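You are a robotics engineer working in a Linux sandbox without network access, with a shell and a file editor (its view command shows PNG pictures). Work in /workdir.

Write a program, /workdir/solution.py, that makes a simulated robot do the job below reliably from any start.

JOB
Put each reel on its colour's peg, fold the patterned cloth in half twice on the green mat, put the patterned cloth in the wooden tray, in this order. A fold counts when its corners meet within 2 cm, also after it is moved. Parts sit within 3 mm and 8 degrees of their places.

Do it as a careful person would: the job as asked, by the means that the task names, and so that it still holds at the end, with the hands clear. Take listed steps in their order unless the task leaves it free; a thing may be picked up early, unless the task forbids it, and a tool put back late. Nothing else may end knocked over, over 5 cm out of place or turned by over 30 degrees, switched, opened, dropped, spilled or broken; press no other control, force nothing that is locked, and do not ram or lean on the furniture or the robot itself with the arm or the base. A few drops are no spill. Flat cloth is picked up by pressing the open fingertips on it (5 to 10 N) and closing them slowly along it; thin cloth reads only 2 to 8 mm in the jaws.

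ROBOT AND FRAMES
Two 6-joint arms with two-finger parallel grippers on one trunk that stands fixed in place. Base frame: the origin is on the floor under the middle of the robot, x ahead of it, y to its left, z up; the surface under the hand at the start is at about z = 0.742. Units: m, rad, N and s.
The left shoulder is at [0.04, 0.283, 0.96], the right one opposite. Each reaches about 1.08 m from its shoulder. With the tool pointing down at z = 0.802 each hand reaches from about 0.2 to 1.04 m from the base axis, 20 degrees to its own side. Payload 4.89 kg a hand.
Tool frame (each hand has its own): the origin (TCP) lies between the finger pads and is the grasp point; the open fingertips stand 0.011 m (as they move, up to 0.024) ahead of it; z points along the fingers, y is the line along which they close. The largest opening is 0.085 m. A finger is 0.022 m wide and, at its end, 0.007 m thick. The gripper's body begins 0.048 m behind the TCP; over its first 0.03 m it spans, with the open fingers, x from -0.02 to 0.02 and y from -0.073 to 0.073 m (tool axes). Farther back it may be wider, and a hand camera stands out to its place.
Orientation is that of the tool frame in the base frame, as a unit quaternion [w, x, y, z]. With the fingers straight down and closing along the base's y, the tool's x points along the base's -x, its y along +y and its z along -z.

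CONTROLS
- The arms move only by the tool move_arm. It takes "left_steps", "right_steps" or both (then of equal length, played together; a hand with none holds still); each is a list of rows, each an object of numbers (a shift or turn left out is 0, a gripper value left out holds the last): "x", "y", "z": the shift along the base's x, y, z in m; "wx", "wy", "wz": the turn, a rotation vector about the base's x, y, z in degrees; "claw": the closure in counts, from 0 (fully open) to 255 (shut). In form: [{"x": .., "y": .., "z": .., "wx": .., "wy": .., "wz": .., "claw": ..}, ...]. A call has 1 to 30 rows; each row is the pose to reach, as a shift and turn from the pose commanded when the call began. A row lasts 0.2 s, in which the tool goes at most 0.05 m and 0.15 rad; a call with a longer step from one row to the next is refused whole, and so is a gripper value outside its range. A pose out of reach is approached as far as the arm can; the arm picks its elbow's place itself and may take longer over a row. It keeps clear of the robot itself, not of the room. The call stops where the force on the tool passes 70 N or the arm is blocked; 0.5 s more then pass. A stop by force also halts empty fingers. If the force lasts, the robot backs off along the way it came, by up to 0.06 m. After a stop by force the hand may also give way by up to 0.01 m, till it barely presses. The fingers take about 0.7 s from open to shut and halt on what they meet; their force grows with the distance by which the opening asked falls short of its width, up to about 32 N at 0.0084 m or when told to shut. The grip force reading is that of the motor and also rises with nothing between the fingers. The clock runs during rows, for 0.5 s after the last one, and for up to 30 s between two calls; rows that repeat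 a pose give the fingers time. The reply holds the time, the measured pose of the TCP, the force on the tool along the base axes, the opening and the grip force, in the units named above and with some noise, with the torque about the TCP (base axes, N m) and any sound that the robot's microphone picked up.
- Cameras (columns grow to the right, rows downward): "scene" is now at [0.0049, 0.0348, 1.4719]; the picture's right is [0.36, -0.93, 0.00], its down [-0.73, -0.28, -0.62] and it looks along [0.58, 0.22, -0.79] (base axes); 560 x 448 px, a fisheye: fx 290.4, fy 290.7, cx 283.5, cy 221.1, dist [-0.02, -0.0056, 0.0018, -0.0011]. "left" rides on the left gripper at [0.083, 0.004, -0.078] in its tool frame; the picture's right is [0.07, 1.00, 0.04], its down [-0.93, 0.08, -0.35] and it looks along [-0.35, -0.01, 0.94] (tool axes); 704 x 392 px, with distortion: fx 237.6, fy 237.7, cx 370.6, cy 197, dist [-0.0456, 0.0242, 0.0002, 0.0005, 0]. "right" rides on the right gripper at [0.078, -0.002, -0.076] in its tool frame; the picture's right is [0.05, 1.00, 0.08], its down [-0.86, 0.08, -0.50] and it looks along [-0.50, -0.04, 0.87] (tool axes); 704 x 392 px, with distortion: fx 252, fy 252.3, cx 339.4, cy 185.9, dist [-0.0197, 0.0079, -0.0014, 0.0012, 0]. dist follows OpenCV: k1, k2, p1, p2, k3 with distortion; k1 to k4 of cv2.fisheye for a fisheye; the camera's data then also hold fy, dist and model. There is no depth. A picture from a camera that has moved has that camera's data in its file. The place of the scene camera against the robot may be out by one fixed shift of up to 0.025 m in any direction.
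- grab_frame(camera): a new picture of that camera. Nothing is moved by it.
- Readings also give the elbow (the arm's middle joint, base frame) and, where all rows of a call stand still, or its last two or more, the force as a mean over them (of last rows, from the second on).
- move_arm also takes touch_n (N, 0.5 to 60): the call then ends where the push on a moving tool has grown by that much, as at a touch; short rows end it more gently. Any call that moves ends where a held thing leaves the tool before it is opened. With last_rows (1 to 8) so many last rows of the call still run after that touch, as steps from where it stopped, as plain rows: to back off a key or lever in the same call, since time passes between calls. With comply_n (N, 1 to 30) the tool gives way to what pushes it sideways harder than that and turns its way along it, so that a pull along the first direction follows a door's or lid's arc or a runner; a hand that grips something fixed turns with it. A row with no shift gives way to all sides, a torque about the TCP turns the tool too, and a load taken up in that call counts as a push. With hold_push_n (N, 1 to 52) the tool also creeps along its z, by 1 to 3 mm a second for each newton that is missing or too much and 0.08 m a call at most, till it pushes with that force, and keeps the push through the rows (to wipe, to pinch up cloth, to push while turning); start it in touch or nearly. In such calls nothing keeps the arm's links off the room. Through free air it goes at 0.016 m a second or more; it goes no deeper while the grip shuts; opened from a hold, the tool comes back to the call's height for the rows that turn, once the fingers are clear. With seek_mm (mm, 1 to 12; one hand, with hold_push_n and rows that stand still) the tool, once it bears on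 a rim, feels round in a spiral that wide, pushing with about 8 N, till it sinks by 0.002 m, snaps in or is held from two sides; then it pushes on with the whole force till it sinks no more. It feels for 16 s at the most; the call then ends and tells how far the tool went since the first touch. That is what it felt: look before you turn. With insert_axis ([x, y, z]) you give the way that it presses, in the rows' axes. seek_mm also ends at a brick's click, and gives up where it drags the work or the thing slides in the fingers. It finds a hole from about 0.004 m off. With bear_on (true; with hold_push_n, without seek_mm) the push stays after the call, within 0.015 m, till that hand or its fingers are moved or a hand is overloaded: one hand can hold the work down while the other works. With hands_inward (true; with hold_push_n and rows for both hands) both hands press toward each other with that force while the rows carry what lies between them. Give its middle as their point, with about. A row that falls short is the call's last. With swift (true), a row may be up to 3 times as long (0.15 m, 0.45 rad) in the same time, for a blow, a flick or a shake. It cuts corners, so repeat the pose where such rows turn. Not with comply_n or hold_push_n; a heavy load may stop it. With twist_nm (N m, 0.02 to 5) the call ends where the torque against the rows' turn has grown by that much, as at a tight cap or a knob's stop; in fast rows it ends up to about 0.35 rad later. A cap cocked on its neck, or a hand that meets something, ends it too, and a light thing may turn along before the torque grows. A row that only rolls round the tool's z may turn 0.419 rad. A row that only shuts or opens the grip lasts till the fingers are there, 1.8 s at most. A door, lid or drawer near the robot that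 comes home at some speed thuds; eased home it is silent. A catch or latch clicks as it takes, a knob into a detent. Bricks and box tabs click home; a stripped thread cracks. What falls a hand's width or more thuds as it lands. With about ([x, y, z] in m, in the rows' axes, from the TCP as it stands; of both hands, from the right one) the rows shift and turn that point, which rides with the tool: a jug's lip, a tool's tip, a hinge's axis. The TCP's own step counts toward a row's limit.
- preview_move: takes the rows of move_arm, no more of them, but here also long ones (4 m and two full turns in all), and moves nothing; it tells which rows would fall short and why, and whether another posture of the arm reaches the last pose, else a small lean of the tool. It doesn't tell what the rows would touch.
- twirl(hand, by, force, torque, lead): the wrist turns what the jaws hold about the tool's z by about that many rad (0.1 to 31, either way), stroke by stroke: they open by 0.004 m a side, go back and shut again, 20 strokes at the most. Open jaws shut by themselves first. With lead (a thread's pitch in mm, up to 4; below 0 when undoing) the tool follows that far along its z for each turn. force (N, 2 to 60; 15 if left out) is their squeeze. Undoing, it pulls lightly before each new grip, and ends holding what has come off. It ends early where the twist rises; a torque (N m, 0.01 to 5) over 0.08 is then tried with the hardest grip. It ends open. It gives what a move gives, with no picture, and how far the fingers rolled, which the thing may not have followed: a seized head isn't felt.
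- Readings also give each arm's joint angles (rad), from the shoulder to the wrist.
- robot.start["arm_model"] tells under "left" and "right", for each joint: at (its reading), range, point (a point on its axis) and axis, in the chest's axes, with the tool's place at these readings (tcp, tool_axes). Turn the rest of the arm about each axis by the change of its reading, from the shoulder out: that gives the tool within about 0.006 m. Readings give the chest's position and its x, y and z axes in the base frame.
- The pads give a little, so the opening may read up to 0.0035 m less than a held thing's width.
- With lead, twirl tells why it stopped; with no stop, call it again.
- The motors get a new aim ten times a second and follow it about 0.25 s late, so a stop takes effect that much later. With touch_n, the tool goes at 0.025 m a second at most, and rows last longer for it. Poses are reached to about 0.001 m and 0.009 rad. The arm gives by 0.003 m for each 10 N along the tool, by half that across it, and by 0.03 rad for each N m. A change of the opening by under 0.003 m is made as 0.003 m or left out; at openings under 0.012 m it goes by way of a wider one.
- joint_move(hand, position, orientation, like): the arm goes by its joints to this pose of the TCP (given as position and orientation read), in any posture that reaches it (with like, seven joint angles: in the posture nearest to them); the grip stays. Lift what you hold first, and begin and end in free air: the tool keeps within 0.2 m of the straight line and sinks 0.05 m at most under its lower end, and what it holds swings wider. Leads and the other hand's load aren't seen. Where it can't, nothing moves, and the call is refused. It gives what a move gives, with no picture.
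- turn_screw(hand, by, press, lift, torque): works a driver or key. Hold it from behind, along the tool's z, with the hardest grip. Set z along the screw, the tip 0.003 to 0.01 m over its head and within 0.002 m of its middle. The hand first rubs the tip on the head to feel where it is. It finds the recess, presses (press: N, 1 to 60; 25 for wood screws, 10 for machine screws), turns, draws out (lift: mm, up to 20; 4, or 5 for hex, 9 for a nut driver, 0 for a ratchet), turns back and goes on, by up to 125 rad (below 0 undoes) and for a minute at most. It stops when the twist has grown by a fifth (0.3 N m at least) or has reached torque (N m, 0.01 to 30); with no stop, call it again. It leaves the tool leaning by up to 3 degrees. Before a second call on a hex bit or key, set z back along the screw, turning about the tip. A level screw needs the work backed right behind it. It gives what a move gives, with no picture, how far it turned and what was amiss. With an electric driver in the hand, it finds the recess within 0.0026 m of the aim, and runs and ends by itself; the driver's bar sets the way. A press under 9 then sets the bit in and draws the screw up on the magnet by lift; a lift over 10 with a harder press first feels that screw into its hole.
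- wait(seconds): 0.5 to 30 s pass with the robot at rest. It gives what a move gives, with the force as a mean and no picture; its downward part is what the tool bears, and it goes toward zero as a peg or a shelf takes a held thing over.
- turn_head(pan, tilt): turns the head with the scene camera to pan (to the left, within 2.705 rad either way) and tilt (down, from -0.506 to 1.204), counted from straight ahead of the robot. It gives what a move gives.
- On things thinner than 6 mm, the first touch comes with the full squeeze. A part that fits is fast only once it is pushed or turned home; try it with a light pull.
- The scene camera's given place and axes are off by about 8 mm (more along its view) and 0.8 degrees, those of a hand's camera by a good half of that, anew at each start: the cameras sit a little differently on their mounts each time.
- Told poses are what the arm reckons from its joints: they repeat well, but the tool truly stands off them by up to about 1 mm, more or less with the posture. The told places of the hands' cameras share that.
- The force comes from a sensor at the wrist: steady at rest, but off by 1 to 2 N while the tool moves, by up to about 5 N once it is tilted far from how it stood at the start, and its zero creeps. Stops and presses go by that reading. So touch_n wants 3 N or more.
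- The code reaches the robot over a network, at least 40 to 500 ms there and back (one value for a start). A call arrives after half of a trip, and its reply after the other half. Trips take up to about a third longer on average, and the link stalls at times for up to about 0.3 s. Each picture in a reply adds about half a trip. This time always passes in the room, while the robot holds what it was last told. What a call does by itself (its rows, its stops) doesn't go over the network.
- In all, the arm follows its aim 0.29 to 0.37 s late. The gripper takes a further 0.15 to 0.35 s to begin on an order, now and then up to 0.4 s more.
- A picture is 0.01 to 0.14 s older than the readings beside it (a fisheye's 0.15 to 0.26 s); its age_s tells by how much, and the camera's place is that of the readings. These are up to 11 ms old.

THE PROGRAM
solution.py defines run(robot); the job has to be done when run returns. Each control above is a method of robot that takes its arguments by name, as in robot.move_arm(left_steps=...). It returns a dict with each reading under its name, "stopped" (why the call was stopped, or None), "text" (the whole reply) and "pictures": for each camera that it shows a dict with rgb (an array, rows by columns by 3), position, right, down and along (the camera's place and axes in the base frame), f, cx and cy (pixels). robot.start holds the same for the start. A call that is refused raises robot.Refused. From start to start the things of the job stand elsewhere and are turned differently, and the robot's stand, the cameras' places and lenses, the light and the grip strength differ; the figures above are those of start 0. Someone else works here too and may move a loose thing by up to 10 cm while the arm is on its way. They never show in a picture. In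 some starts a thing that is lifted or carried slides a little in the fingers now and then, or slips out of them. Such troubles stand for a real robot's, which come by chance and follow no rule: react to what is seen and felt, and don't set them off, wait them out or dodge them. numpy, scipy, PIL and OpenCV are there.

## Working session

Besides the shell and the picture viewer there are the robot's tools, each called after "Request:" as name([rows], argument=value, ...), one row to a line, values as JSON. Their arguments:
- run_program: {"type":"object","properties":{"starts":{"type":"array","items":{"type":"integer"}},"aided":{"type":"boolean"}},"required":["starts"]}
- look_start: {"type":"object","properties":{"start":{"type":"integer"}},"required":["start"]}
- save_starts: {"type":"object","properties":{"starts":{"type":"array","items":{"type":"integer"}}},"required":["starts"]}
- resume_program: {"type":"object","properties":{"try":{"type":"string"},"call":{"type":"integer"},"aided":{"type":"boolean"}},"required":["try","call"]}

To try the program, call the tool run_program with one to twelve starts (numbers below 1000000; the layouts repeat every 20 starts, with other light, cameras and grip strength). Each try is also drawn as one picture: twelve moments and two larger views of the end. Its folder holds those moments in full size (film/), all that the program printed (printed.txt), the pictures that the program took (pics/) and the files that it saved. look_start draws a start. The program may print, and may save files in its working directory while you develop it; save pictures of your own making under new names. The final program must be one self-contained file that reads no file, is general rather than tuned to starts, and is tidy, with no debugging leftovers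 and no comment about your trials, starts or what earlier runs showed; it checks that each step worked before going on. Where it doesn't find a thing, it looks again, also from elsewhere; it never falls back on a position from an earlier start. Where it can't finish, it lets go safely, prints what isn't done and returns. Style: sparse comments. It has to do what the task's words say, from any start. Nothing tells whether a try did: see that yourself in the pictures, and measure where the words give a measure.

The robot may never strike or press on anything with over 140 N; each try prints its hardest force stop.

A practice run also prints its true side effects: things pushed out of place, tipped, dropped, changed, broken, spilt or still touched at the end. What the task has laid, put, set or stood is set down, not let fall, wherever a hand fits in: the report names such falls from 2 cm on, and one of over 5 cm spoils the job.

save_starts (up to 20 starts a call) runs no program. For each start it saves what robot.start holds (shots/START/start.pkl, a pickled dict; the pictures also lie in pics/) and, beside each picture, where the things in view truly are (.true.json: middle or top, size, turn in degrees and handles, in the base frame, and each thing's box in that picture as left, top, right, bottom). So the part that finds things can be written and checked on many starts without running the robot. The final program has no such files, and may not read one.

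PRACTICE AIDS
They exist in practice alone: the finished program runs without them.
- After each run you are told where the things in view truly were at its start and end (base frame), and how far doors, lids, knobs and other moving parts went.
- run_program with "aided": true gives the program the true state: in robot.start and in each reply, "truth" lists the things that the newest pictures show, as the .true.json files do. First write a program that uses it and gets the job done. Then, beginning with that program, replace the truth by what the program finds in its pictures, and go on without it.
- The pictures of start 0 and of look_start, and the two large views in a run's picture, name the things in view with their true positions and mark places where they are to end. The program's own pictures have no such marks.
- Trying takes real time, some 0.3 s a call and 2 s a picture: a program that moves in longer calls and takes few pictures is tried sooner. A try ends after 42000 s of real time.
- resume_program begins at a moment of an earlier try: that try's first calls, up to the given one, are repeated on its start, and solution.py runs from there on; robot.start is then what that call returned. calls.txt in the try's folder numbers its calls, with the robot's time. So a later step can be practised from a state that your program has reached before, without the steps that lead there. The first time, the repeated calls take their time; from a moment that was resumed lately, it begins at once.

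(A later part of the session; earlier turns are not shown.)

View /tmp/m.png

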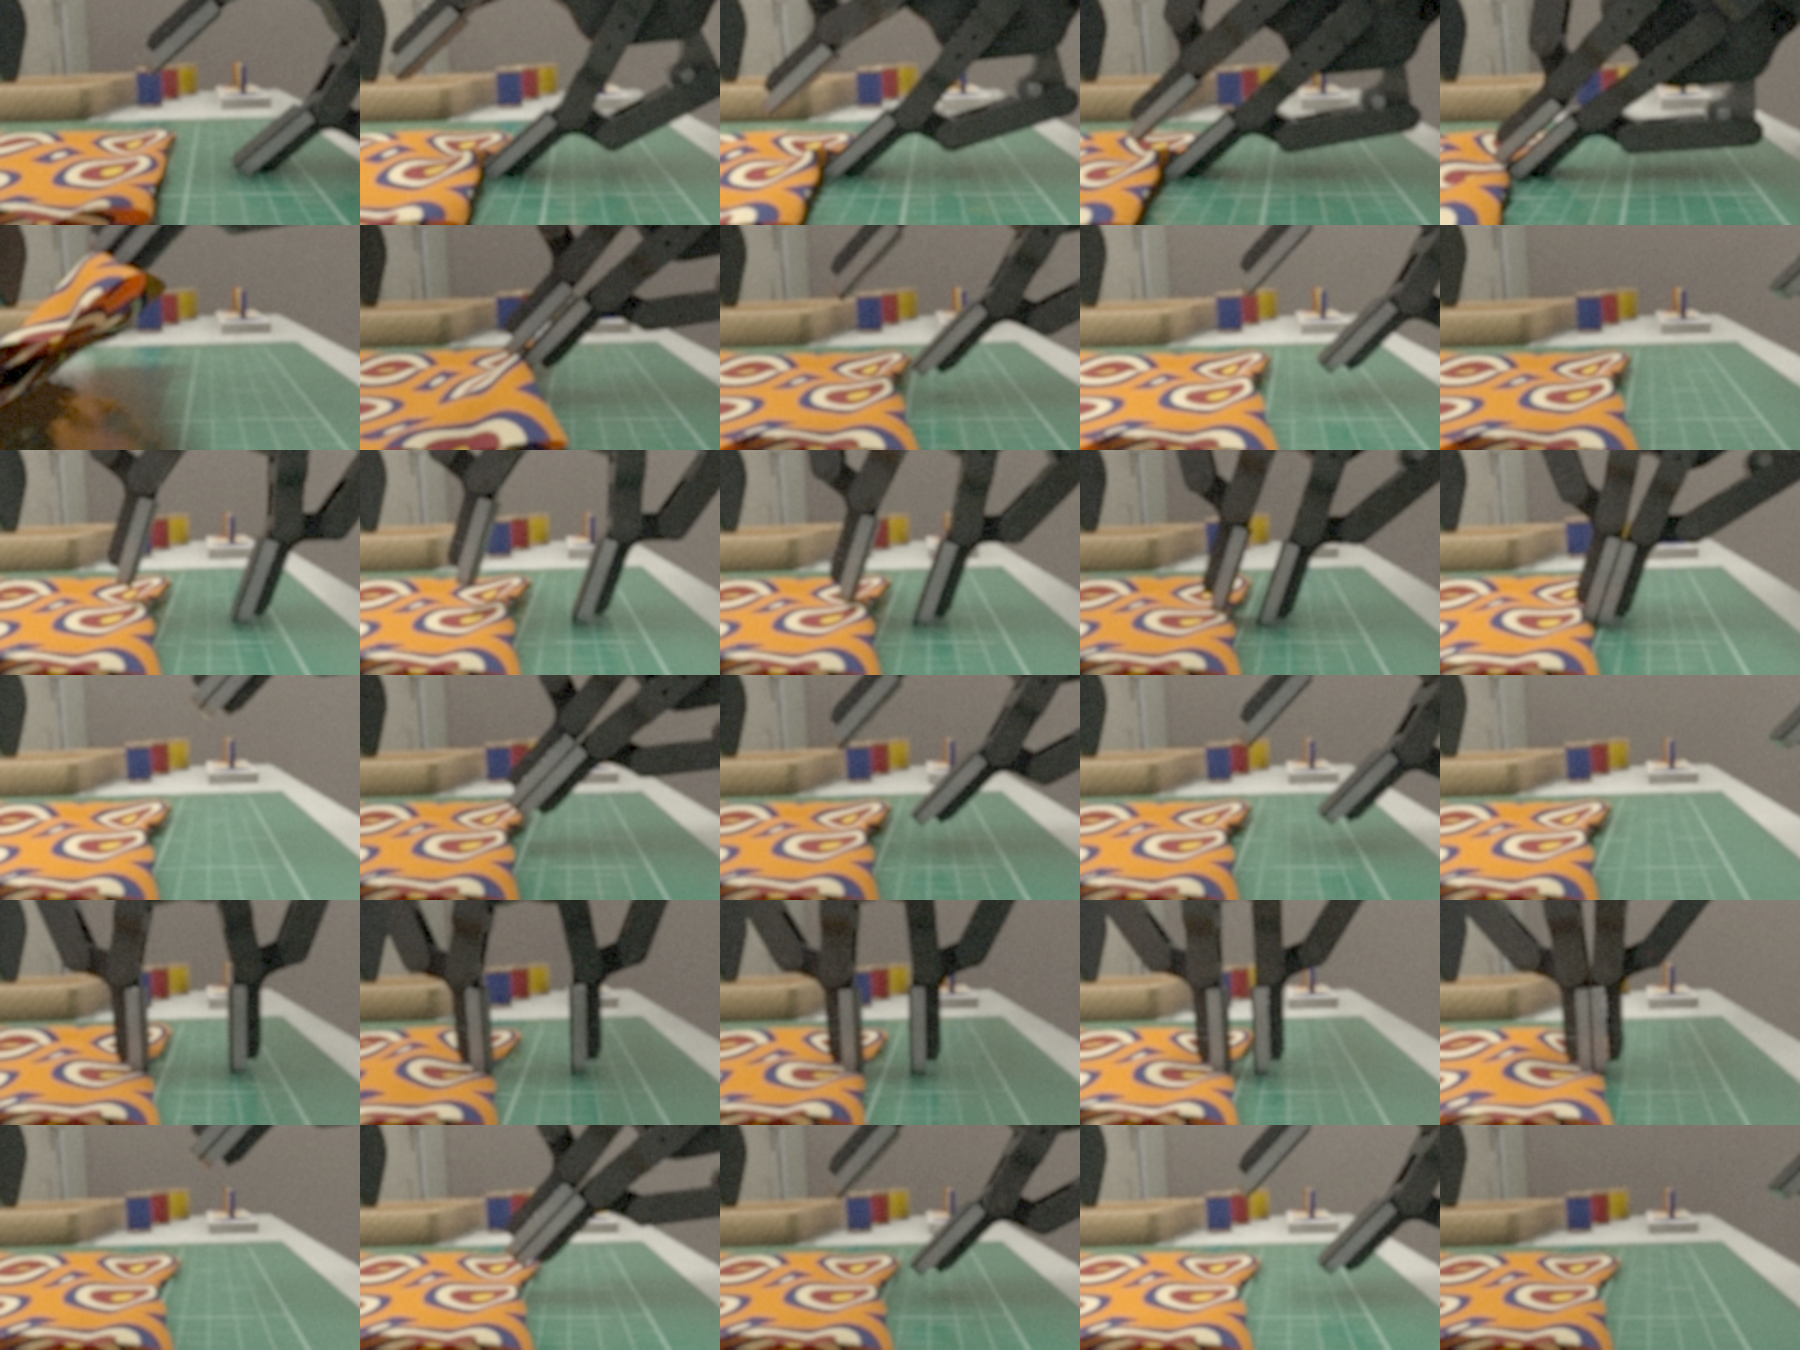

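```bash
cd /workdir && ls && ls dev runs | head -120 && cat dev/base0.py dev/lib1.py dev/lib2.py dev/lib3.py dev/lib4.py
```

```text
crop.py
dev
logs.sh
mont.py
pics
runs
shots
show.py
side.py
solution.py
start0
dev:
base0.py
e1.py
e10.py
e11.py
e12.py
e13.py
e14.py
e15.py
e16.py
e17.py
e18.py
e2.py
e3.py
e4.py
e5.py
e6.py
e7.py
e8.py
e9.py
lib1.py
lib2.py
lib3.py
lib4.py

runs:
002_start0
003_start0
004_start0
004_start1
004_start11
004_start4
005_start0
005_start1
005_start11
005_start12
005_start13
005_start15
005_start4
005_start8
006_start0
006_start1
006_start11
006_start12
006_start13
006_start15
006_start4
006_start8
008_start11
008_start111
008_start31
008_start51
008_start71
008_start91
009_start11
009_start111
009_start31
009_start51
009_start71
009_start91
010_start11
010_start31
010_start51
010_start71
011_start11
011_start111
011_start31
011_start51
011_start71
011_start91
012_start11
012_start111
012_start31
012_start51
012_start71
012_start91
013_start11
013_start111
013_start31
013_start51
013_start71
013_start91
014_start11
014_start111
014_start31
014_start51
014_start71
014_start91
015_start11
015_start111
015_start31
015_start51
015_start71
015_start91
016_start11
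016_start111
016_start31
016_start51
016_start71
016_start91
017_start11
018_start11
018_start111
018_start31
018_start51
018_start71
018_start91
019_start11
019_start111
019_start31
019_start51
019_start71
019_start91
020_start51
import time, pickle
import numpy as np
import cv2
from scipy.spatial.transform import Rotation as Rot, Slerp

DOWN = Rot.from_quat([0, 1, 0, 0])

def quat(q):
    return Rot.from_quat([q[1], q[2], q[3], q[0]])

def down(yaw=0.0, lean=0.0, toward=0.0):
    """fingers down, turned by yaw; tips lean by `lean` toward the heading `toward`"""
    ax = np.array([np.sin(toward), -np.cos(toward), 0.0])
    return Rot.from_rotvec(ax * lean) * Rot.from_rotvec([0, 0, yaw]) * DOWN

class Bot:
    def __init__(s, robot):
        s.r = robot
        s.last = robot.start
        s.cmd = {}
        s.sync()
    def sync(s, hands=('left', 'right')):
        for h in hands:
            s.cmd[h] = s.pose(h)
    def pose(s, h):
        return np.array(s.last[h + '_position']), quat(s.last[h + '_orientation'])
    def play(s, paths, **kw):
        n = max(len(p) for p in paths.values())
        paths = {h: p + [p[-1]] * (n - len(p)) for h, p in paths.items()}
        for i in range(0, n, 30):
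            args = {}
            for h, p in paths.items():
                p0, r0 = s.cmd[h]
                rows = []
                for pos, rot, claw in p[i:i + 30]:
                    d = pos - p0
                    w = (rot * r0.inv()).as_rotvec(degrees=True)
                    row = dict(zip(('x', 'y', 'z', 'wx', 'wy', 'wz'), map(float, [*d, *w])))
                    if claw is not None:
                        row['claw'] = float(claw)
                    rows.append(row)
                args[h + '_steps'] = rows
            s.last = s.r.move_arm(**args, **kw)
            for h, p in paths.items():
                s.cmd[h] = p[i:i + 30][-1][:2]
            if s.last['stopped'] or kw.get('hold_push_n'):
                s.sync(paths)
                if s.last['stopped']:
                    pass
                    break
        return s.last
    def line(s, h, pos=None, rot=None, claw=None, step=0.045, n=None, frm=None):
        p0, r0 = frm or s.cmd[h]
        pos = p0 if pos is None else np.array(pos, float)
        rot = r0 if rot is None else rot
        w = (rot * r0.inv()).as_rotvec()
        n = n or int(max(1, np.ceil(np.linalg.norm(pos - p0) / step), np.ceil(np.linalg.norm(w) / 0.14)))
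        return [(p0 + (pos - p0) * k / n, Rot.from_rotvec(w * k / n) * r0, claw) for k in range(1, n + 1)]
    def go(s, h, pos=None, rot=None, claw=None, step=0.045, **kw):
        return s.play({h: s.line(h, pos, rot, claw, step)}, **kw)
    def go2(s, goals, step=0.045, **kw):
        n = max(len(s.line(h, *g, step=step)) for h, g in goals.items())
        return s.play({h: s.line(h, *g, n=n) for h, g in goals.items()}, **kw)
    def look(s, cam):
        r = s.r.grab_frame(camera=cam)
        s.lastlook = r
        return r['pictures'][cam]

def things(r):
    t = r['truth']
    if isinstance(t, dict):
        t = t.get('things', t)
    return {x['name']: x for x in t}

def claw_for(w):
    return float(np.clip(255 * (1 - w / 0.085), 0, 255))

def brief(r, tag=''):
    out = [tag, 't', r['t']]
    for h in ('left', 'right'):
        if h + '_position' in r:
            out += [h[0], r[h + '_position'], 'F', r.get(h + '_mean force', r[h + '_wrist_force']), 'op', r[h + '_opening']]
    print(*out, (r['stopped'] or '')[:70])
    keys = ('t:', 'left_', 'right_', 'chest', 'head', 'left joints', 'right joints')
    for l in r['text'].split('\n'):
        if not l.startswith(keys + ('stopped',)):
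            print('    |', l)
    c = things(r).get('patterned cloth') if 'truth' in r else None
    if c:
        print('     cloth', c['own_corners'], c['lies_open'], c['top_z'])

LAY = [[0.6133, 0.2043], [0.6976, 0.362], [0.6082, 0.0954], [0.5853, 0.188], [0.6611, 0.2605], [0.6413, 0.0881], [0.554, 0.0851], [0.5373, 0.1594], [0.5519, 0.0979], [0.6381, 0.1058], [0.5245, 0.197], [0.5601, 0.0233], [0.5527, 0.0938], [0.5989, 0.1041], [0.5558, 0.0738], [0.6462, 0.0249], [0.6768, 0.3335], [0.6024, 0.0502], [0.5235, 0.2016], [0.5595, 0.0319]]

def layout(robot):
    return int(np.argmin(np.linalg.norm(np.array(LAY) - robot.start['left_position'][:2], axis=1)))
Z = np.array([0, 0, 1.0]); H = ('left', 'right')


import builtins
def print(*a):
    with open('log.txt', 'a') as f:
        builtins.print(*a, file=f)

VAR = [[281.2, 276.1, 248.5, 354.3], [286.6, 289.6, 301.2, 351.7], [291.1, 277.1, 266.1, 364.4], [283.7, 283.6, 255.4, 346.4], [300.2, 291.1, 235.2, 363.6], [273.6, 276.9, 295.2, 341.0], [280.7, 268.2, 279.9, 359.4], [285.2, 292.5, 264.6, 341.2]]

def variant(robot):
    p = {c: robot.start.get('pictures', {}).get(c) or robot.grab_frame(camera=c)['pictures'][c] for c in ('scene', 'left')}
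    return int(np.argmin(np.linalg.norm(np.array(VAR) - [p[c][k] for c in ('scene', 'left') for k in ('f', 'cx')], axis=1)))


def tip_len(w):
    return float(np.interp(w, [0, 0.0307, 0.0453, 0.0653, 0.085], [0.0245, 0.0243, 0.0227, 0.0186, 0.011]))

def corners(b):
    for r in (b.last, getattr(b, 'lastlook', b.last)):
        if 'patterned cloth' in things(r):
            return np.array(things(r)['patterned cloth']['own_corners'])

def log(b, tag):
    r = b.last; c = things(r).get('patterned cloth')
    C = np.array(c['own_corners'])
    print(tag, r['t'], 'op', r.get('left_opening'), r.get('right_opening'), str(np.round(C * 1000).astype(int).tolist()).replace(',', ''), c['lies_open'], c['top_z'], (r['stopped'] or '')[:70], 'REACH' * ('out of reach' in r['text']))

def pinch(b, P, R, w, push=7, n=14, wig=0.0003):
    b.go2({h: (P[h] + Z * 0.12, R[h], claw_for(w)) for h in P})
    b.go2({h: (P[h] + Z * (tip_len(w) + 0.012), R[h], claw_for(w)) for h in P})
    for h in P:
        b.go(h, P[h], touch_n=4)
    b.play({h: [(*b.cmd[h], None)] * 2 + [(b.cmd[h][0] + R[h].apply([wig * (k % 2) * (k < n), 0, 0]), R[h], claw_for(x)) for k, x in enumerate(list(np.linspace(w, 0, n + 1)[1:]) + [0] * 5, 1)] for h in P}, hold_push_n=push)
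    log(b, 'pinch')

def path(b, P, Y, u, pts, tag):
    rows = {}; head = np.arctan2(u[1], u[0])
    for h in P:
        rows[h] = []; frm = b.cmd[h]
        for s, z, t, n, op in pts:
            r = down(Y[h], np.radians(t), head)
            rows[h] += b.line(h, P[h] + u * s + Z * z + r.apply([0, 0, -0.0245]), r, None if op is None else claw_for(op), n=n, frm=frm); frm = rows[h][-1][:2]
    b.play(rows); log(b, tag)


def gap(b):
    C = corners(b); d = lambda i, j: np.round(1000 * (C[i] - C[j])[:2]).astype(int).tolist()
    return 'f1', d(0, 3), d(1, 2), 'f2', d(0, 1), d(3, 2), 'max', int(1000 * max(np.linalg.norm(p - q) for p in C for q in C))

def pinch2(b, P, R, stages, push=6, cam=None):
    w = stages[0][0]
    b.go2({h: (P[h] + Z * 0.10, R[h], claw_for(w)) for h in P})
    b.go2({h: (P[h] + Z * (tip_len(w) + 0.012), R[h], claw_for(w)) for h in P})
    for h in P:
        b.go(h, P[h], touch_n=3)
    for k, (w, e) in enumerate(stages):
        if k:
            up = {h: np.array([*P[h][:2], b.pose(h)[0][2] + 0.004]) for h in P}
            b.play({h: [(up[h] + Z * 0.002, R[h], None)] * 2 + [(up[h] + Z * 0.002, R[h], claw_for(w))] + [(up[h], R[h], None)] for h in P})
        n = int(np.ceil((w - e) / 0.012))
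        b.play({h: [(*b.cmd[h], None)] * 4 + [(*b.cmd[h], claw_for(x)) for x in list(np.linspace(w, e, n + 1)[1:]) + [0] * (4 * (e == 0))] for h in P}, hold_push_n=push)
        log(b, 'pinch')
        if cam: b.look(cam)

def lay(b, P, Y, u, t1, s0, travel, hang, zend=0.012):
    path(b, P, Y, u, [(0, 0.03, 0, 3, None), (0, hang + 0.025, 0, 6, None)], 'lift')
    path(b, P, Y, u, [(s0, hang + 0.015, t1, 7, None)], 'ready')
    e = s0 - travel; c, s = np.cos(np.radians(t1)), np.sin(np.radians(t1))
    path(b, P, Y, u, [(s0, hang + 0.003, t1, 1, None), (s0 - travel * 0.3, hang - 0.025, t1, 3, None), (s0 - travel * 0.6, hang - 0.06, t1, 3, None), (e, zend, t1, 6, None)], 'lay')
    path(b, P, Y, u, [(e, zend + 0.004, t1, 3, 0.016), (e - 0.05 * s, zend + 0.004 + 0.05 * c, t1, 3, 0.016), (e, 0.1, 0, 7, 0.085)], 'off')
    print(*gap(b))
TILT = dict(left=0, right=0)

def rot(Y, h, t, head):
    return down(Y[h], np.radians(t), head) * Rot.from_rotvec([0, -np.radians(TILT[h]), 0])

def path(b, P, Y, u, pts, tag, **kw):
    rows = {h: [] for h in P}; head = np.arctan2(u[1], u[0])
    frm = dict(b.cmd)
    for s, z, t, n, op in pts:
        G = {}
        for h in P:
            r = rot(Y, h, t, head)
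            G[h] = (P[h] + u * s + Z * z + r.apply([0, 0, -0.0245]), r, None if op is None else claw_for(op))
        n = max([n or 1] + [len(b.line(h, *G[h], frm=frm[h], step=0.049 if n else 0.035)) for h in P])
        for h in P:
            rows[h] += b.line(h, *G[h], n=n, frm=frm[h]); frm[h] = rows[h][-1][:2]
    b.play(rows, **kw)
    if tag: log(b, tag)
    extra(b)

def extra(b):
    for l in b.last['text'].split('\n'):
        if not l.startswith(('t:', 'left_', 'right_', 'chest', 'head', 'left joints', 'right joints', 'stopped')): print('  |', l[:200])

def lay(b, E, Y, u, hang, t0=45, t1=45, zend=0.012):
    path(b, E, Y, u, [(0.29, hang + 0.05, t0, None, None)], 'ready')
    path(b, E, Y, u, [(0.27, hang + 0.035, t0, 1, None), (0.15, hang - 0.015, t0, 5, None), (0.09, hang - 0.06, t0 + (t1 - t0) * 0.3, 3, None), (0, zend, t1, 6, None)], None)

def off(b, E, Y, u, t1=45, zend=0.012):
    c, s = np.cos(np.radians(t1)), np.sin(np.radians(t1))
    path(b, E, Y, u, [(0, zend + 0.004, t1, 3, 0.016), (-0.05 * s, zend + 0.004 + 0.05 * c, t1, 3, 0.016), (0, 0.1, 0, 7, 0.085)], 'off')
    print(*gap(b))

def pinch2(b, P, R, stages, push=6, cam=None):
    w = stages[0][0]
    at = lambda h, z: P[h] + Z * z - R[h].apply([0, 0, tip_len(w)])
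    b.go2({h: (at(h, 0.08), R[h], claw_for(w)) for h in P}); extra(b)
    b.go2({h: (at(h, 0.012), R[h], claw_for(w)) for h in P}); extra(b)
    for h in P:
        b.go(h, at(h, -0.02), touch_n=3)
    for k, (w, e) in enumerate(stages):
        if k:
            up = {h: np.array([*at(h, 0)[:2], b.pose(h)[0][2] + 0.004]) for h in P}
            b.play({h: [(up[h] + Z * 0.002, R[h], None)] * 2 + [(up[h] + Z * 0.002, R[h], claw_for(w))] + [(up[h], R[h], None)] for h in P})
        n = int(np.ceil((w - e) / 0.0135))
        b.play({h: [(*b.cmd[h], None)] * 4 + [(*b.cmd[h], claw_for(x)) for x in list(np.linspace(w, e, n + 1)[1:]) + [0] * (4 * (e == 0))] for h in P}, hold_push_n=push)
        if cam: b.look(cam)
    log(b, 'pinch')

def fold1_turn(b, robot, sg=1):
    st = [(0.036, 0.012), (0.04, 0)]
    side = 0.032; hang = 0.148
    C = corners(b); c = C.mean(0)
    u = C[0] + C[1] - C[2] - C[3]; u /= np.linalg.norm(u); v = np.cross(Z, u)
    yaw = np.arctan2(u[1], u[0])
    Y = dict(left=yaw - np.pi / 2, right=yaw + np.pi / 2)
    P = dict(left=c + v * (0.18 - side), right=c - v * (0.18 - side))
    pinch2(b, P, {h: down(Y[h]) for h in P}, st)
    path(b, P, Y, u, [(0, 0.03, 0, 3, None), (0, hang + 0.05, 0, 6, None)], None)
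    E = {h: P[h] - u * 0.06 for h in P}
    lay(b, E, Y, u, hang, 30); off(b, E, Y, u)
    C = corners(b); z = c[2]
    v = C[1] + C[2] - C[0] - C[3]; v[2] = 0; v /= np.linalg.norm(v); u = np.cross(v, Z); yaw = np.arctan2(u[1], u[0])
    c = C.mean(0) - u * 0.089; c[2] = z
    b.go('left', c + v * 0.35 + Z * 0.15, down(yaw - np.pi / 2))
    Q = dict(right=c); R = dict(right=down(yaw + (sg < 0) * np.pi / 2))
    b.go2({h: (Q[h] + Z * 0.06, R[h], 0) for h in Q})
    b.go2({h: (Q[h] + Z * 0.025, R[h], 0) for h in Q})
    for h in Q: b.go(h, Q[h], touch_n=3)
    T = [Rot.from_rotvec(Z * a) for a in np.linspace(0, sg * np.pi / 2, 17)]
    b.play({h: [(c + t.apply(b.cmd[h][0] - c), t * R[h], None) for t in T[:1] * 2 + T] for h in Q}, hold_push_n=4); extra(b)
    b.go2({h: (b.cmd[h][0] + Z * 0.08, None, None) for h in Q}); print(*gap(b))
    C = corners(b)
    u = sg * (C[0] + C[3] - C[1] - C[2]); u[2] = 0; u /= np.linalg.norm(u); v = np.cross(Z, u); yaw = np.arctan2(u[1], u[0])
    c = C.mean(0) - sg * v * 0.089; c[2] = z
    return c, u, v, yaw
```

```bash
cd /workdir && cat dev/e17.py dev/e12.py dev/e18.py; cat show.py mont.py crop.py side.py logs.sh
```

```text
def letgo(b, hs):
    b.play({h: [(b.pose(h)[0] + Z * 0.006, b.cmd[h][1], None)] * 2 + [(b.pose(h)[0] + Z * 0.006, b.cmd[h][1], claw_for(0.04))] + [(b.pose(h)[0] + Z * 0.05, b.cmd[h][1], None)] for h in hs})

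def run(robot):
    b = Bot(robot)
    k = variant(robot)
    c, u, v, yaw = fold1_turn(b, robot)
    Y = dict(left=yaw - np.pi / 2, right=yaw + np.pi / 2)
    P = dict(left=c + v * 0.064, right=c - v * 0.042)
    TILT.update(left=8, right=0)
    R = {h: rot(Y, h, 0, 0) for h in P}
    path(b, dict(left=P['left'] + v * 0.05), Y, u, [(0, 0.05, 0, None, 0.085)], None)
    one = lambda h: (dict([(h, P[h])]), R)
    def recentre():
        b.look('left')
        C = corners(b); P['left'] = C.mean(0) - v * 0.02; P['left'][2] = c[2]; P['left'] += v * (0.064 - (P['left'] - c) @ v); print('shift', round(1000 * (P['left'] - c) @ u))
    if k % 3 == 0:
        pinch2(b, *one('right'), [(0.038, 0.006)]); letgo(b, ['right']); recentre()
        pinch2(b, P, R, [(0.045, 0)]); hang = 0.145
    elif k % 3 == 1:
        pinch2(b, *one('right'), [(0.036, 0.012), (0.04, 0)]); recentre()
        pinch2(b, *one('left'), [(0.05, 0)]); hang = 0.145
    else:
        pinch2(b, *one('right'), [(0.036, 0.012), (0.04, 0.012)]); letgo(b, ['right']); recentre()
        pinch2(b, P, R, [(0.055, 0)]); hang = 0.135
    b.look('left')
    path(b, P, Y, u, [(0, 0.03, 0, 3, None), (0, hang + 0.05, 0, 6, None)], 'lift')
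    b.look('left')
    E = {h: P[h] - u * 0.1 for h in P}
    lay(b, E, Y, u, hang, 30, 45, 0.014); off(b, E, Y, u, 45, 0.014)

def run(robot):
    b = Bot(robot)
    k = variant(robot); mode = k % 3
    st = [(0.036, 0.012), (0.04, 0)]
    side = 0.032; hang = 0.148
    T = things(robot.start)['order tray']
    C = corners(b); c = C.mean(0)
    u = C[0] + C[1] - C[2] - C[3]; u /= np.linalg.norm(u); v = np.cross(Z, u)
    yaw = np.arctan2(u[1], u[0])
    Y = dict(left=yaw - np.pi / 2, right=yaw + np.pi / 2)
    P = dict(left=c + v * (0.18 - side), right=c - v * (0.18 - side))
    pinch2(b, P, {h: down(Y[h]) for h in P}, st)
    path(b, P, Y, u, [(0, 0.03, 0, 3, None), (0, hang + 0.05, 0, 6, None)], None)
    E = {h: P[h] - u * 0.13 for h in P}
    lay(b, E, Y, u, hang, mode); off(b, E, Y, u)
    C = corners(b); z = c[2]
    v = C[1] + C[2] - C[0] - C[3]; v[2] = 0; v /= np.linalg.norm(v); u = np.cross(v, Z); yaw = np.arctan2(u[1], u[0])
    c = C.mean(0) - u * (0.09 if k < 3 else 0.075); c[2] = z
    b.go('left', c + v * 0.35 + Z * 0.25, down(yaw - np.pi / 2))
    Y = dict(right=yaw); P = dict(right=c)
    pinch2(b, P, {h: down(Y[h]) for h in P}, st)
    path(b, P, Y, v, [(0, 0.03, 0, 3, None), (0, hang + 0.05, 0, 6, None)], None)
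    E = {h: P[h] - v * 0.09 for h in P}
    lay(b, E, Y, v, hang, mode); off(b, E, Y, v)
    b.look('right')
    w = 0.05
    P = dict(right=E['right'] - v * (0.032 + 0.008 - w / 2))
    pinch2(b, P, {h: down(Y[h]) for h in P}, [(w, 0)], cam='right')
    hang = 0.14
    path(b, P, Y, v, [(0.02, 0.04, 0, 3, None), (0.1, hang + 0.08, 0, 8, None)], 'lift')
    b.look('right')
    a = (np.radians(T['yaw']) + np.pi / 4) % (np.pi / 2) - np.pi / 4; u = np.array([np.cos(a), np.sin(a), 0]); half = T['size'][0] / 2
    Y = dict(right=a + np.pi / 2); P = dict(right=np.array(T['top']))
    path(b, P, Y, u, [(half + 0.03, hang + 0.08, 30, None, None), (half + 0.03, hang + 0.025, 30, 3, None)], 'ready')
    e = half - 0.03 - hang
    path(b, P, Y, u, [(half - 0.03, hang - 0.01, 30, 3, None), (half - 0.1, hang - 0.07, 30, 4, None), (e, 0.012, 30, 5, None)], 'lay')
    b.look('right')
    off(b, dict(right=P['right'] + u * e), Y, u, 30)
    b.go('right', P['right'] + Z * 0.12)
    b.look('right')

def edge(b):
    b.look('scene'); t = things(b.lastlook)['patterned cloth']; print({k: t[k] for k in t if k not in ('name', 'box')})
    C = np.array(t['own_corners']); return C.mean(0)

def run(robot):
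    b = Bot(robot)
    yaw = np.radians(-4); u = np.array([np.cos(yaw), np.sin(yaw), 0]); v = np.cross(Z, u)
    Y = dict(right=yaw + np.pi / 2)
    b.go('left', b.cmd['left'][0] + v * 0.12)
    for t, w, push in ((50, 0.05, 0.04), (20, 0.045, 0.0), (0, 0.035, 0.0)):
        P = edge(b) - u * 0.177 - v * 0.085; P[2] = 0.742
        b.go('left', P + v * 0.1 + Z * 0.06, down(yaw - np.pi / 2, np.radians(50), yaw - np.pi / 2), 0); extra(b)
        c, s = np.cos(np.radians(t)), np.sin(np.radians(t))
        at = lambda d, w, n, z=0: (d + w / 2 * c + (0.0245 - tip_len(w)) * s, (w / 2 + 0.007) * s + z - (0.0245 - tip_len(w)) * c, t, n, w)
        Q = dict(right=P)
        path(b, Q, Y, u, [at(-0.012, w, None, 0.04), at(-0.012, w, 4, 0.0005)], None); b.look('left')
        path(b, Q, Y, u, [at(push - 0.004, w, 4)], None); b.look('left')
        path(b, Q, Y, u, [at(push + 0.004, w * 0.6, 3)], None); b.look('left')
        path(b, Q, Y, u, [at(push + 0.012, w * 0.3, 3)], None); b.look('left')
        path(b, Q, Y, u, [at(push + 0.02, 0, 5)], 'shut'); b.look('left')
        path(b, Q, Y, u, [(push, 0.06, 45, 7, None)], 'up'); b.look('left')
        path(b, Q, Y, u, [(0.02, 0.02, 45, 4, None)], None); b.look('left')
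        path(b, Q, Y, u, [(0.02, 0.03, 45, 3, 0.04)], None); b.look('left')
        path(b, Q, Y, u, [(0.0, 0.03, 45, 3, 0.04)], None); b.look('left')
        path(b, Q, Y, u, [(-0.04, 0.06, 45, 3, 0.04)], 'off'); b.look('left')
import json,pickle,glob,sys
import numpy as np
from PIL import Image
def truth(s):
    d={}
    for c in ['scene','left','right']:
        for t in json.load(open(f'shots/{s}/pics/000_{c}.true.json'))['things']:
            d.setdefault(t['name'],t)
    return d
if __name__=='__main__':
  for s in range(20):
    st=pickle.load(open(f'shots/{s}/start.pkl','rb'))
    print('==',s,st['left_position'],st['right_position'],st.get('head pan, tilt'))
    for n,t in truth(s).items():
        print('   ',n,{k:v for k,v in t.items() if k not in('name','box','own_corners','tilt')})
import sys
from PIL import Image, ImageDraw
cols=int(sys.argv[1]); sc=float(sys.argv[2]); fs=sys.argv[3:]
ims=[Image.open(f).convert('RGB') for f in fs]
w=int(max(i.width for i in ims)*sc);h=int(max(i.height for i in ims)*sc)
M=Image.new('RGB',(w*cols,h*((len(ims)+cols-1)//cols)))
for k,(i,f) in enumerate(zip(ims,fs)):
    i=i.resize((int(i.width*sc),int(i.height*sc)),Image.LANCZOS)
    ImageDraw.Draw(i).text((3,3),f.replace('runs/','').replace('pics/',''),fill=(255,255,0))
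    M.paste(i,(w*(k%cols),h*(k//cols)))
M.save('/tmp/m.png')
import sys, glob
from PIL import Image
# crop.py cam n x0 y0 x1 y1 scale [starts]
cam, n = sys.argv[1], int(sys.argv[2]); box = tuple(map(int, sys.argv[3:7])); sc = float(sys.argv[7])
run = sorted(glob.glob('runs/*'))[-1].split('_')[0]
ds = [f'{run}_start{s}' for s in sys.argv[8:]] or sorted(glob.glob(run + '_*'), key=lambda d: int(d.split('start')[1].split('_')[0]))
w, h = int((box[2] - box[0]) * sc), int((box[3] - box[1]) * sc)
M = Image.new('RGB', (w * len(ds), h * n))
for j, d in enumerate(ds):
    for k, f in enumerate(sorted(glob.glob(f'{d}/pics/*{cam}.png'))[-n:]):
        M.paste(Image.open(f).convert('RGB').crop(box).resize((w, h), Image.LANCZOS), (w * j, h * k))
M.point(lambda v: int(255 * (v / 255) ** 0.75)).save('/tmp/m.png')
from PIL import Image
import glob,sys
d=sorted(glob.glob('runs/*'))[-1]
fs=sorted(glob.glob(d+'/pics/*left.png'))[-int(sys.argv[1]):]
M=Image.new('RGB',(1800,225*((len(fs)+4)//5)))
for k,f in enumerate(fs):
    M.paste(Image.open(f).convert('RGB').crop(eval(sys.argv[2])).rotate(180).resize((360,225),Image.BICUBIC),(360*(k%5),225*(k//5)))
M.point(lambda v:int(255*(v/255)**0.55)).save('/tmp/m.png')
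n=$(ls runs | tail -1 | cut -d_ -f1)
for d in $(ls -dv runs/${n}_*); do echo == $d; cat $d/log.txt | eval ${1:-cat}; done
```

View /workdir/start0/pics/000_scene.png

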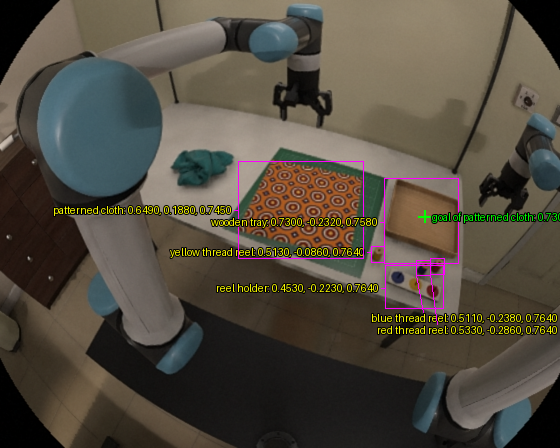

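```bash
cd /workdir && mkdir -p src && cat > src/a_head.py <<'EOF'
"""Puts the reels on their pegs, folds the cloth twice on the mat and lays it in the tray."""
from collections import namedtuple

import cv2
import numpy as np
from scipy import ndimage
from scipy.optimize import least_squares
from scipy.spatial.transform import Rotation as Rot

HANDS = ('left', 'right')
SIDE = {'left': 1, 'right': -1}
UP = np.array([0.0, 0.0, 1.0])
ROUGH_TABLE = 0.742
OPEN = 0.085
TIP = 0.0245
REACH = 0.90


class Trouble(Exception):
    pass


def at(xy, z):
    return np.array([xy[0], xy[1], z])


def heading(yaw):
    return np.array([np.cos(yaw), np.sin(yaw), 0.0])


def apart(a, b):
    return float(np.hypot(a[0] - b[0], a[1] - b[1]))


def down(yaw=0.0, lean=0.0, toward=0.0):
    """Fingers down and turned by yaw, their tips leaning by lean degrees toward a heading."""
    tilt = Rot.from_rotvec(heading(toward - np.pi / 2) * np.radians(lean))
    return tilt * Rot.from_rotvec(UP * yaw) * Rot.from_quat([0, 1, 0, 0])


def tip_length(opening):
    return np.interp(opening, [0, 0.031, 0.045, 0.065, OPEN], [TIP, 0.0243, 0.0227, 0.0186, 0.011])

EOF
cat > src/c_view.py <<'EOF'

class Grid:
    """A square of the table seen from above: columns run along x, rows along y."""

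    def __init__(self, centre, half, cell):
        self.cell = cell
        self.origin = np.array(centre[:2]) - half
        steps = np.arange(int(2 * half / cell) + 1)
        self.xy = self.place(np.dstack(np.meshgrid(steps, steps)))

    def place(self, cells):
        return self.origin + np.asarray(cells, float) * self.cell

    def points(self, z):
        return np.dstack([self.xy, np.full(self.xy.shape[:2], z)])

    def disc(self, diameter):
        n = int(diameter / self.cell) // 2 * 2 + 1
        return cv2.getStructuringElement(cv2.MORPH_ELLIPSE, (n, n))


class View:
    """A white-balanced picture and its camera; tool is the pose of the hand that carries it."""

    def __init__(self, picture, tool=None, mount=np.zeros(6)):
        self.data, self.tool = picture, tool
        rgb = np.asarray(picture['rgb'], np.float32)
        dimmest = rgb.min(2)
        low, high = np.percentile(dimmest, [85, 98])
        self.rgb = rgb / np.maximum(np.median(rgb[(dimmest >= low) & (dimmest <= high)], axis=0), 1)
        self.remount(mount)

    def remount(self, mount):
        self.eye = np.array(self.data['position'], float)
        self.axes = np.array([self.data[k] for k in ('right', 'down', 'along')], float)
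        if self.tool:
            turn = self.tool[1]
            self.eye += turn.apply(mount[:3])
            self.axes = Rot.from_rotvec(turn.apply(mount[3:])).apply(self.axes)

    def sample(self, points):
        """The colours at points in space, and which of them are in sight."""
        d = self.data
        x, y, z = np.moveaxis((points - self.eye) @ self.axes.T, -1, 0)
        x, y = x / np.maximum(z, 1e-3), y / np.maximum(z, 1e-3)
        r2 = x * x + y * y + 1e-12
        if d['model'] == 'fisheye':
            angle = np.arctan(np.sqrt(r2))
            gain = angle * np.polyval([*d['dist'][::-1], 1], angle ** 2) / np.sqrt(r2)
            x, y = x * gain, y * gain
        else:
            k1, k2, p1, p2, k3 = d['dist']
            gain = np.polyval([k3, k2, k1, 1], r2) + 2 * (p1 * y + p2 * x)
            x, y = x * gain + p2 * r2, y * gain + p1 * r2
        col, row = np.float32(d['cx'] + d['f'] * x), np.float32(d['cy'] + d['fy'] * y)
        rows, cols = self.rgb.shape[:2]
        seen = (z > 0.01) & (r2 < 3.5) & (col > 1) & (col < cols - 2) & (row > 1) & (row < rows - 2)
        if self.tool:
            frame = self.tool[1].as_matrix()
            eye, rays = (self.eye - self.tool[0]) @ frame, (points - self.eye) @ frame
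            for face in (0.02, -0.02):
                hit = eye + rays * ((face - eye[0]) / np.minimum(rays[..., :1], -1e-6))
                seen &= (abs(hit[..., 1]) > 0.078) | (hit[..., 2] > 0.012)
        return cv2.remap(self.rgb, col, row, cv2.INTER_LINEAR) * seen[..., None], seen

    def shift(self, points, z):
        """Points moved along their lines of sight to the height z."""
        rays = points - self.eye
        return self.eye + rays * (z - self.eye[2]) / rays[..., 2:]

EOF
cat > t1.py <<'EOF'
import pickle
exec(open('src/a_head.py').read()+open('src/c_view.py').read())
from PIL import Image
ims=[]
for s in range(20):
    st=pickle.load(open(f'shots/{s}/start.pkl','rb'))
    v=View(st['pictures']['scene'])
    g=Grid((0.75,0.05),0.7,0.004)
    im,seen=v.sample(g.points(0.742))
    ims.append(np.clip(im*200,0,255).astype(np.uint8).transpose(1,0,2)[::-1,::-1][40:310])
Image.fromarray(np.vstack([np.hstack(ims[i:i+5]) for i in range(0,20,5)])).save('/tmp/m.png')
EOF
python3 t1.py
```

```text
(no output)
```

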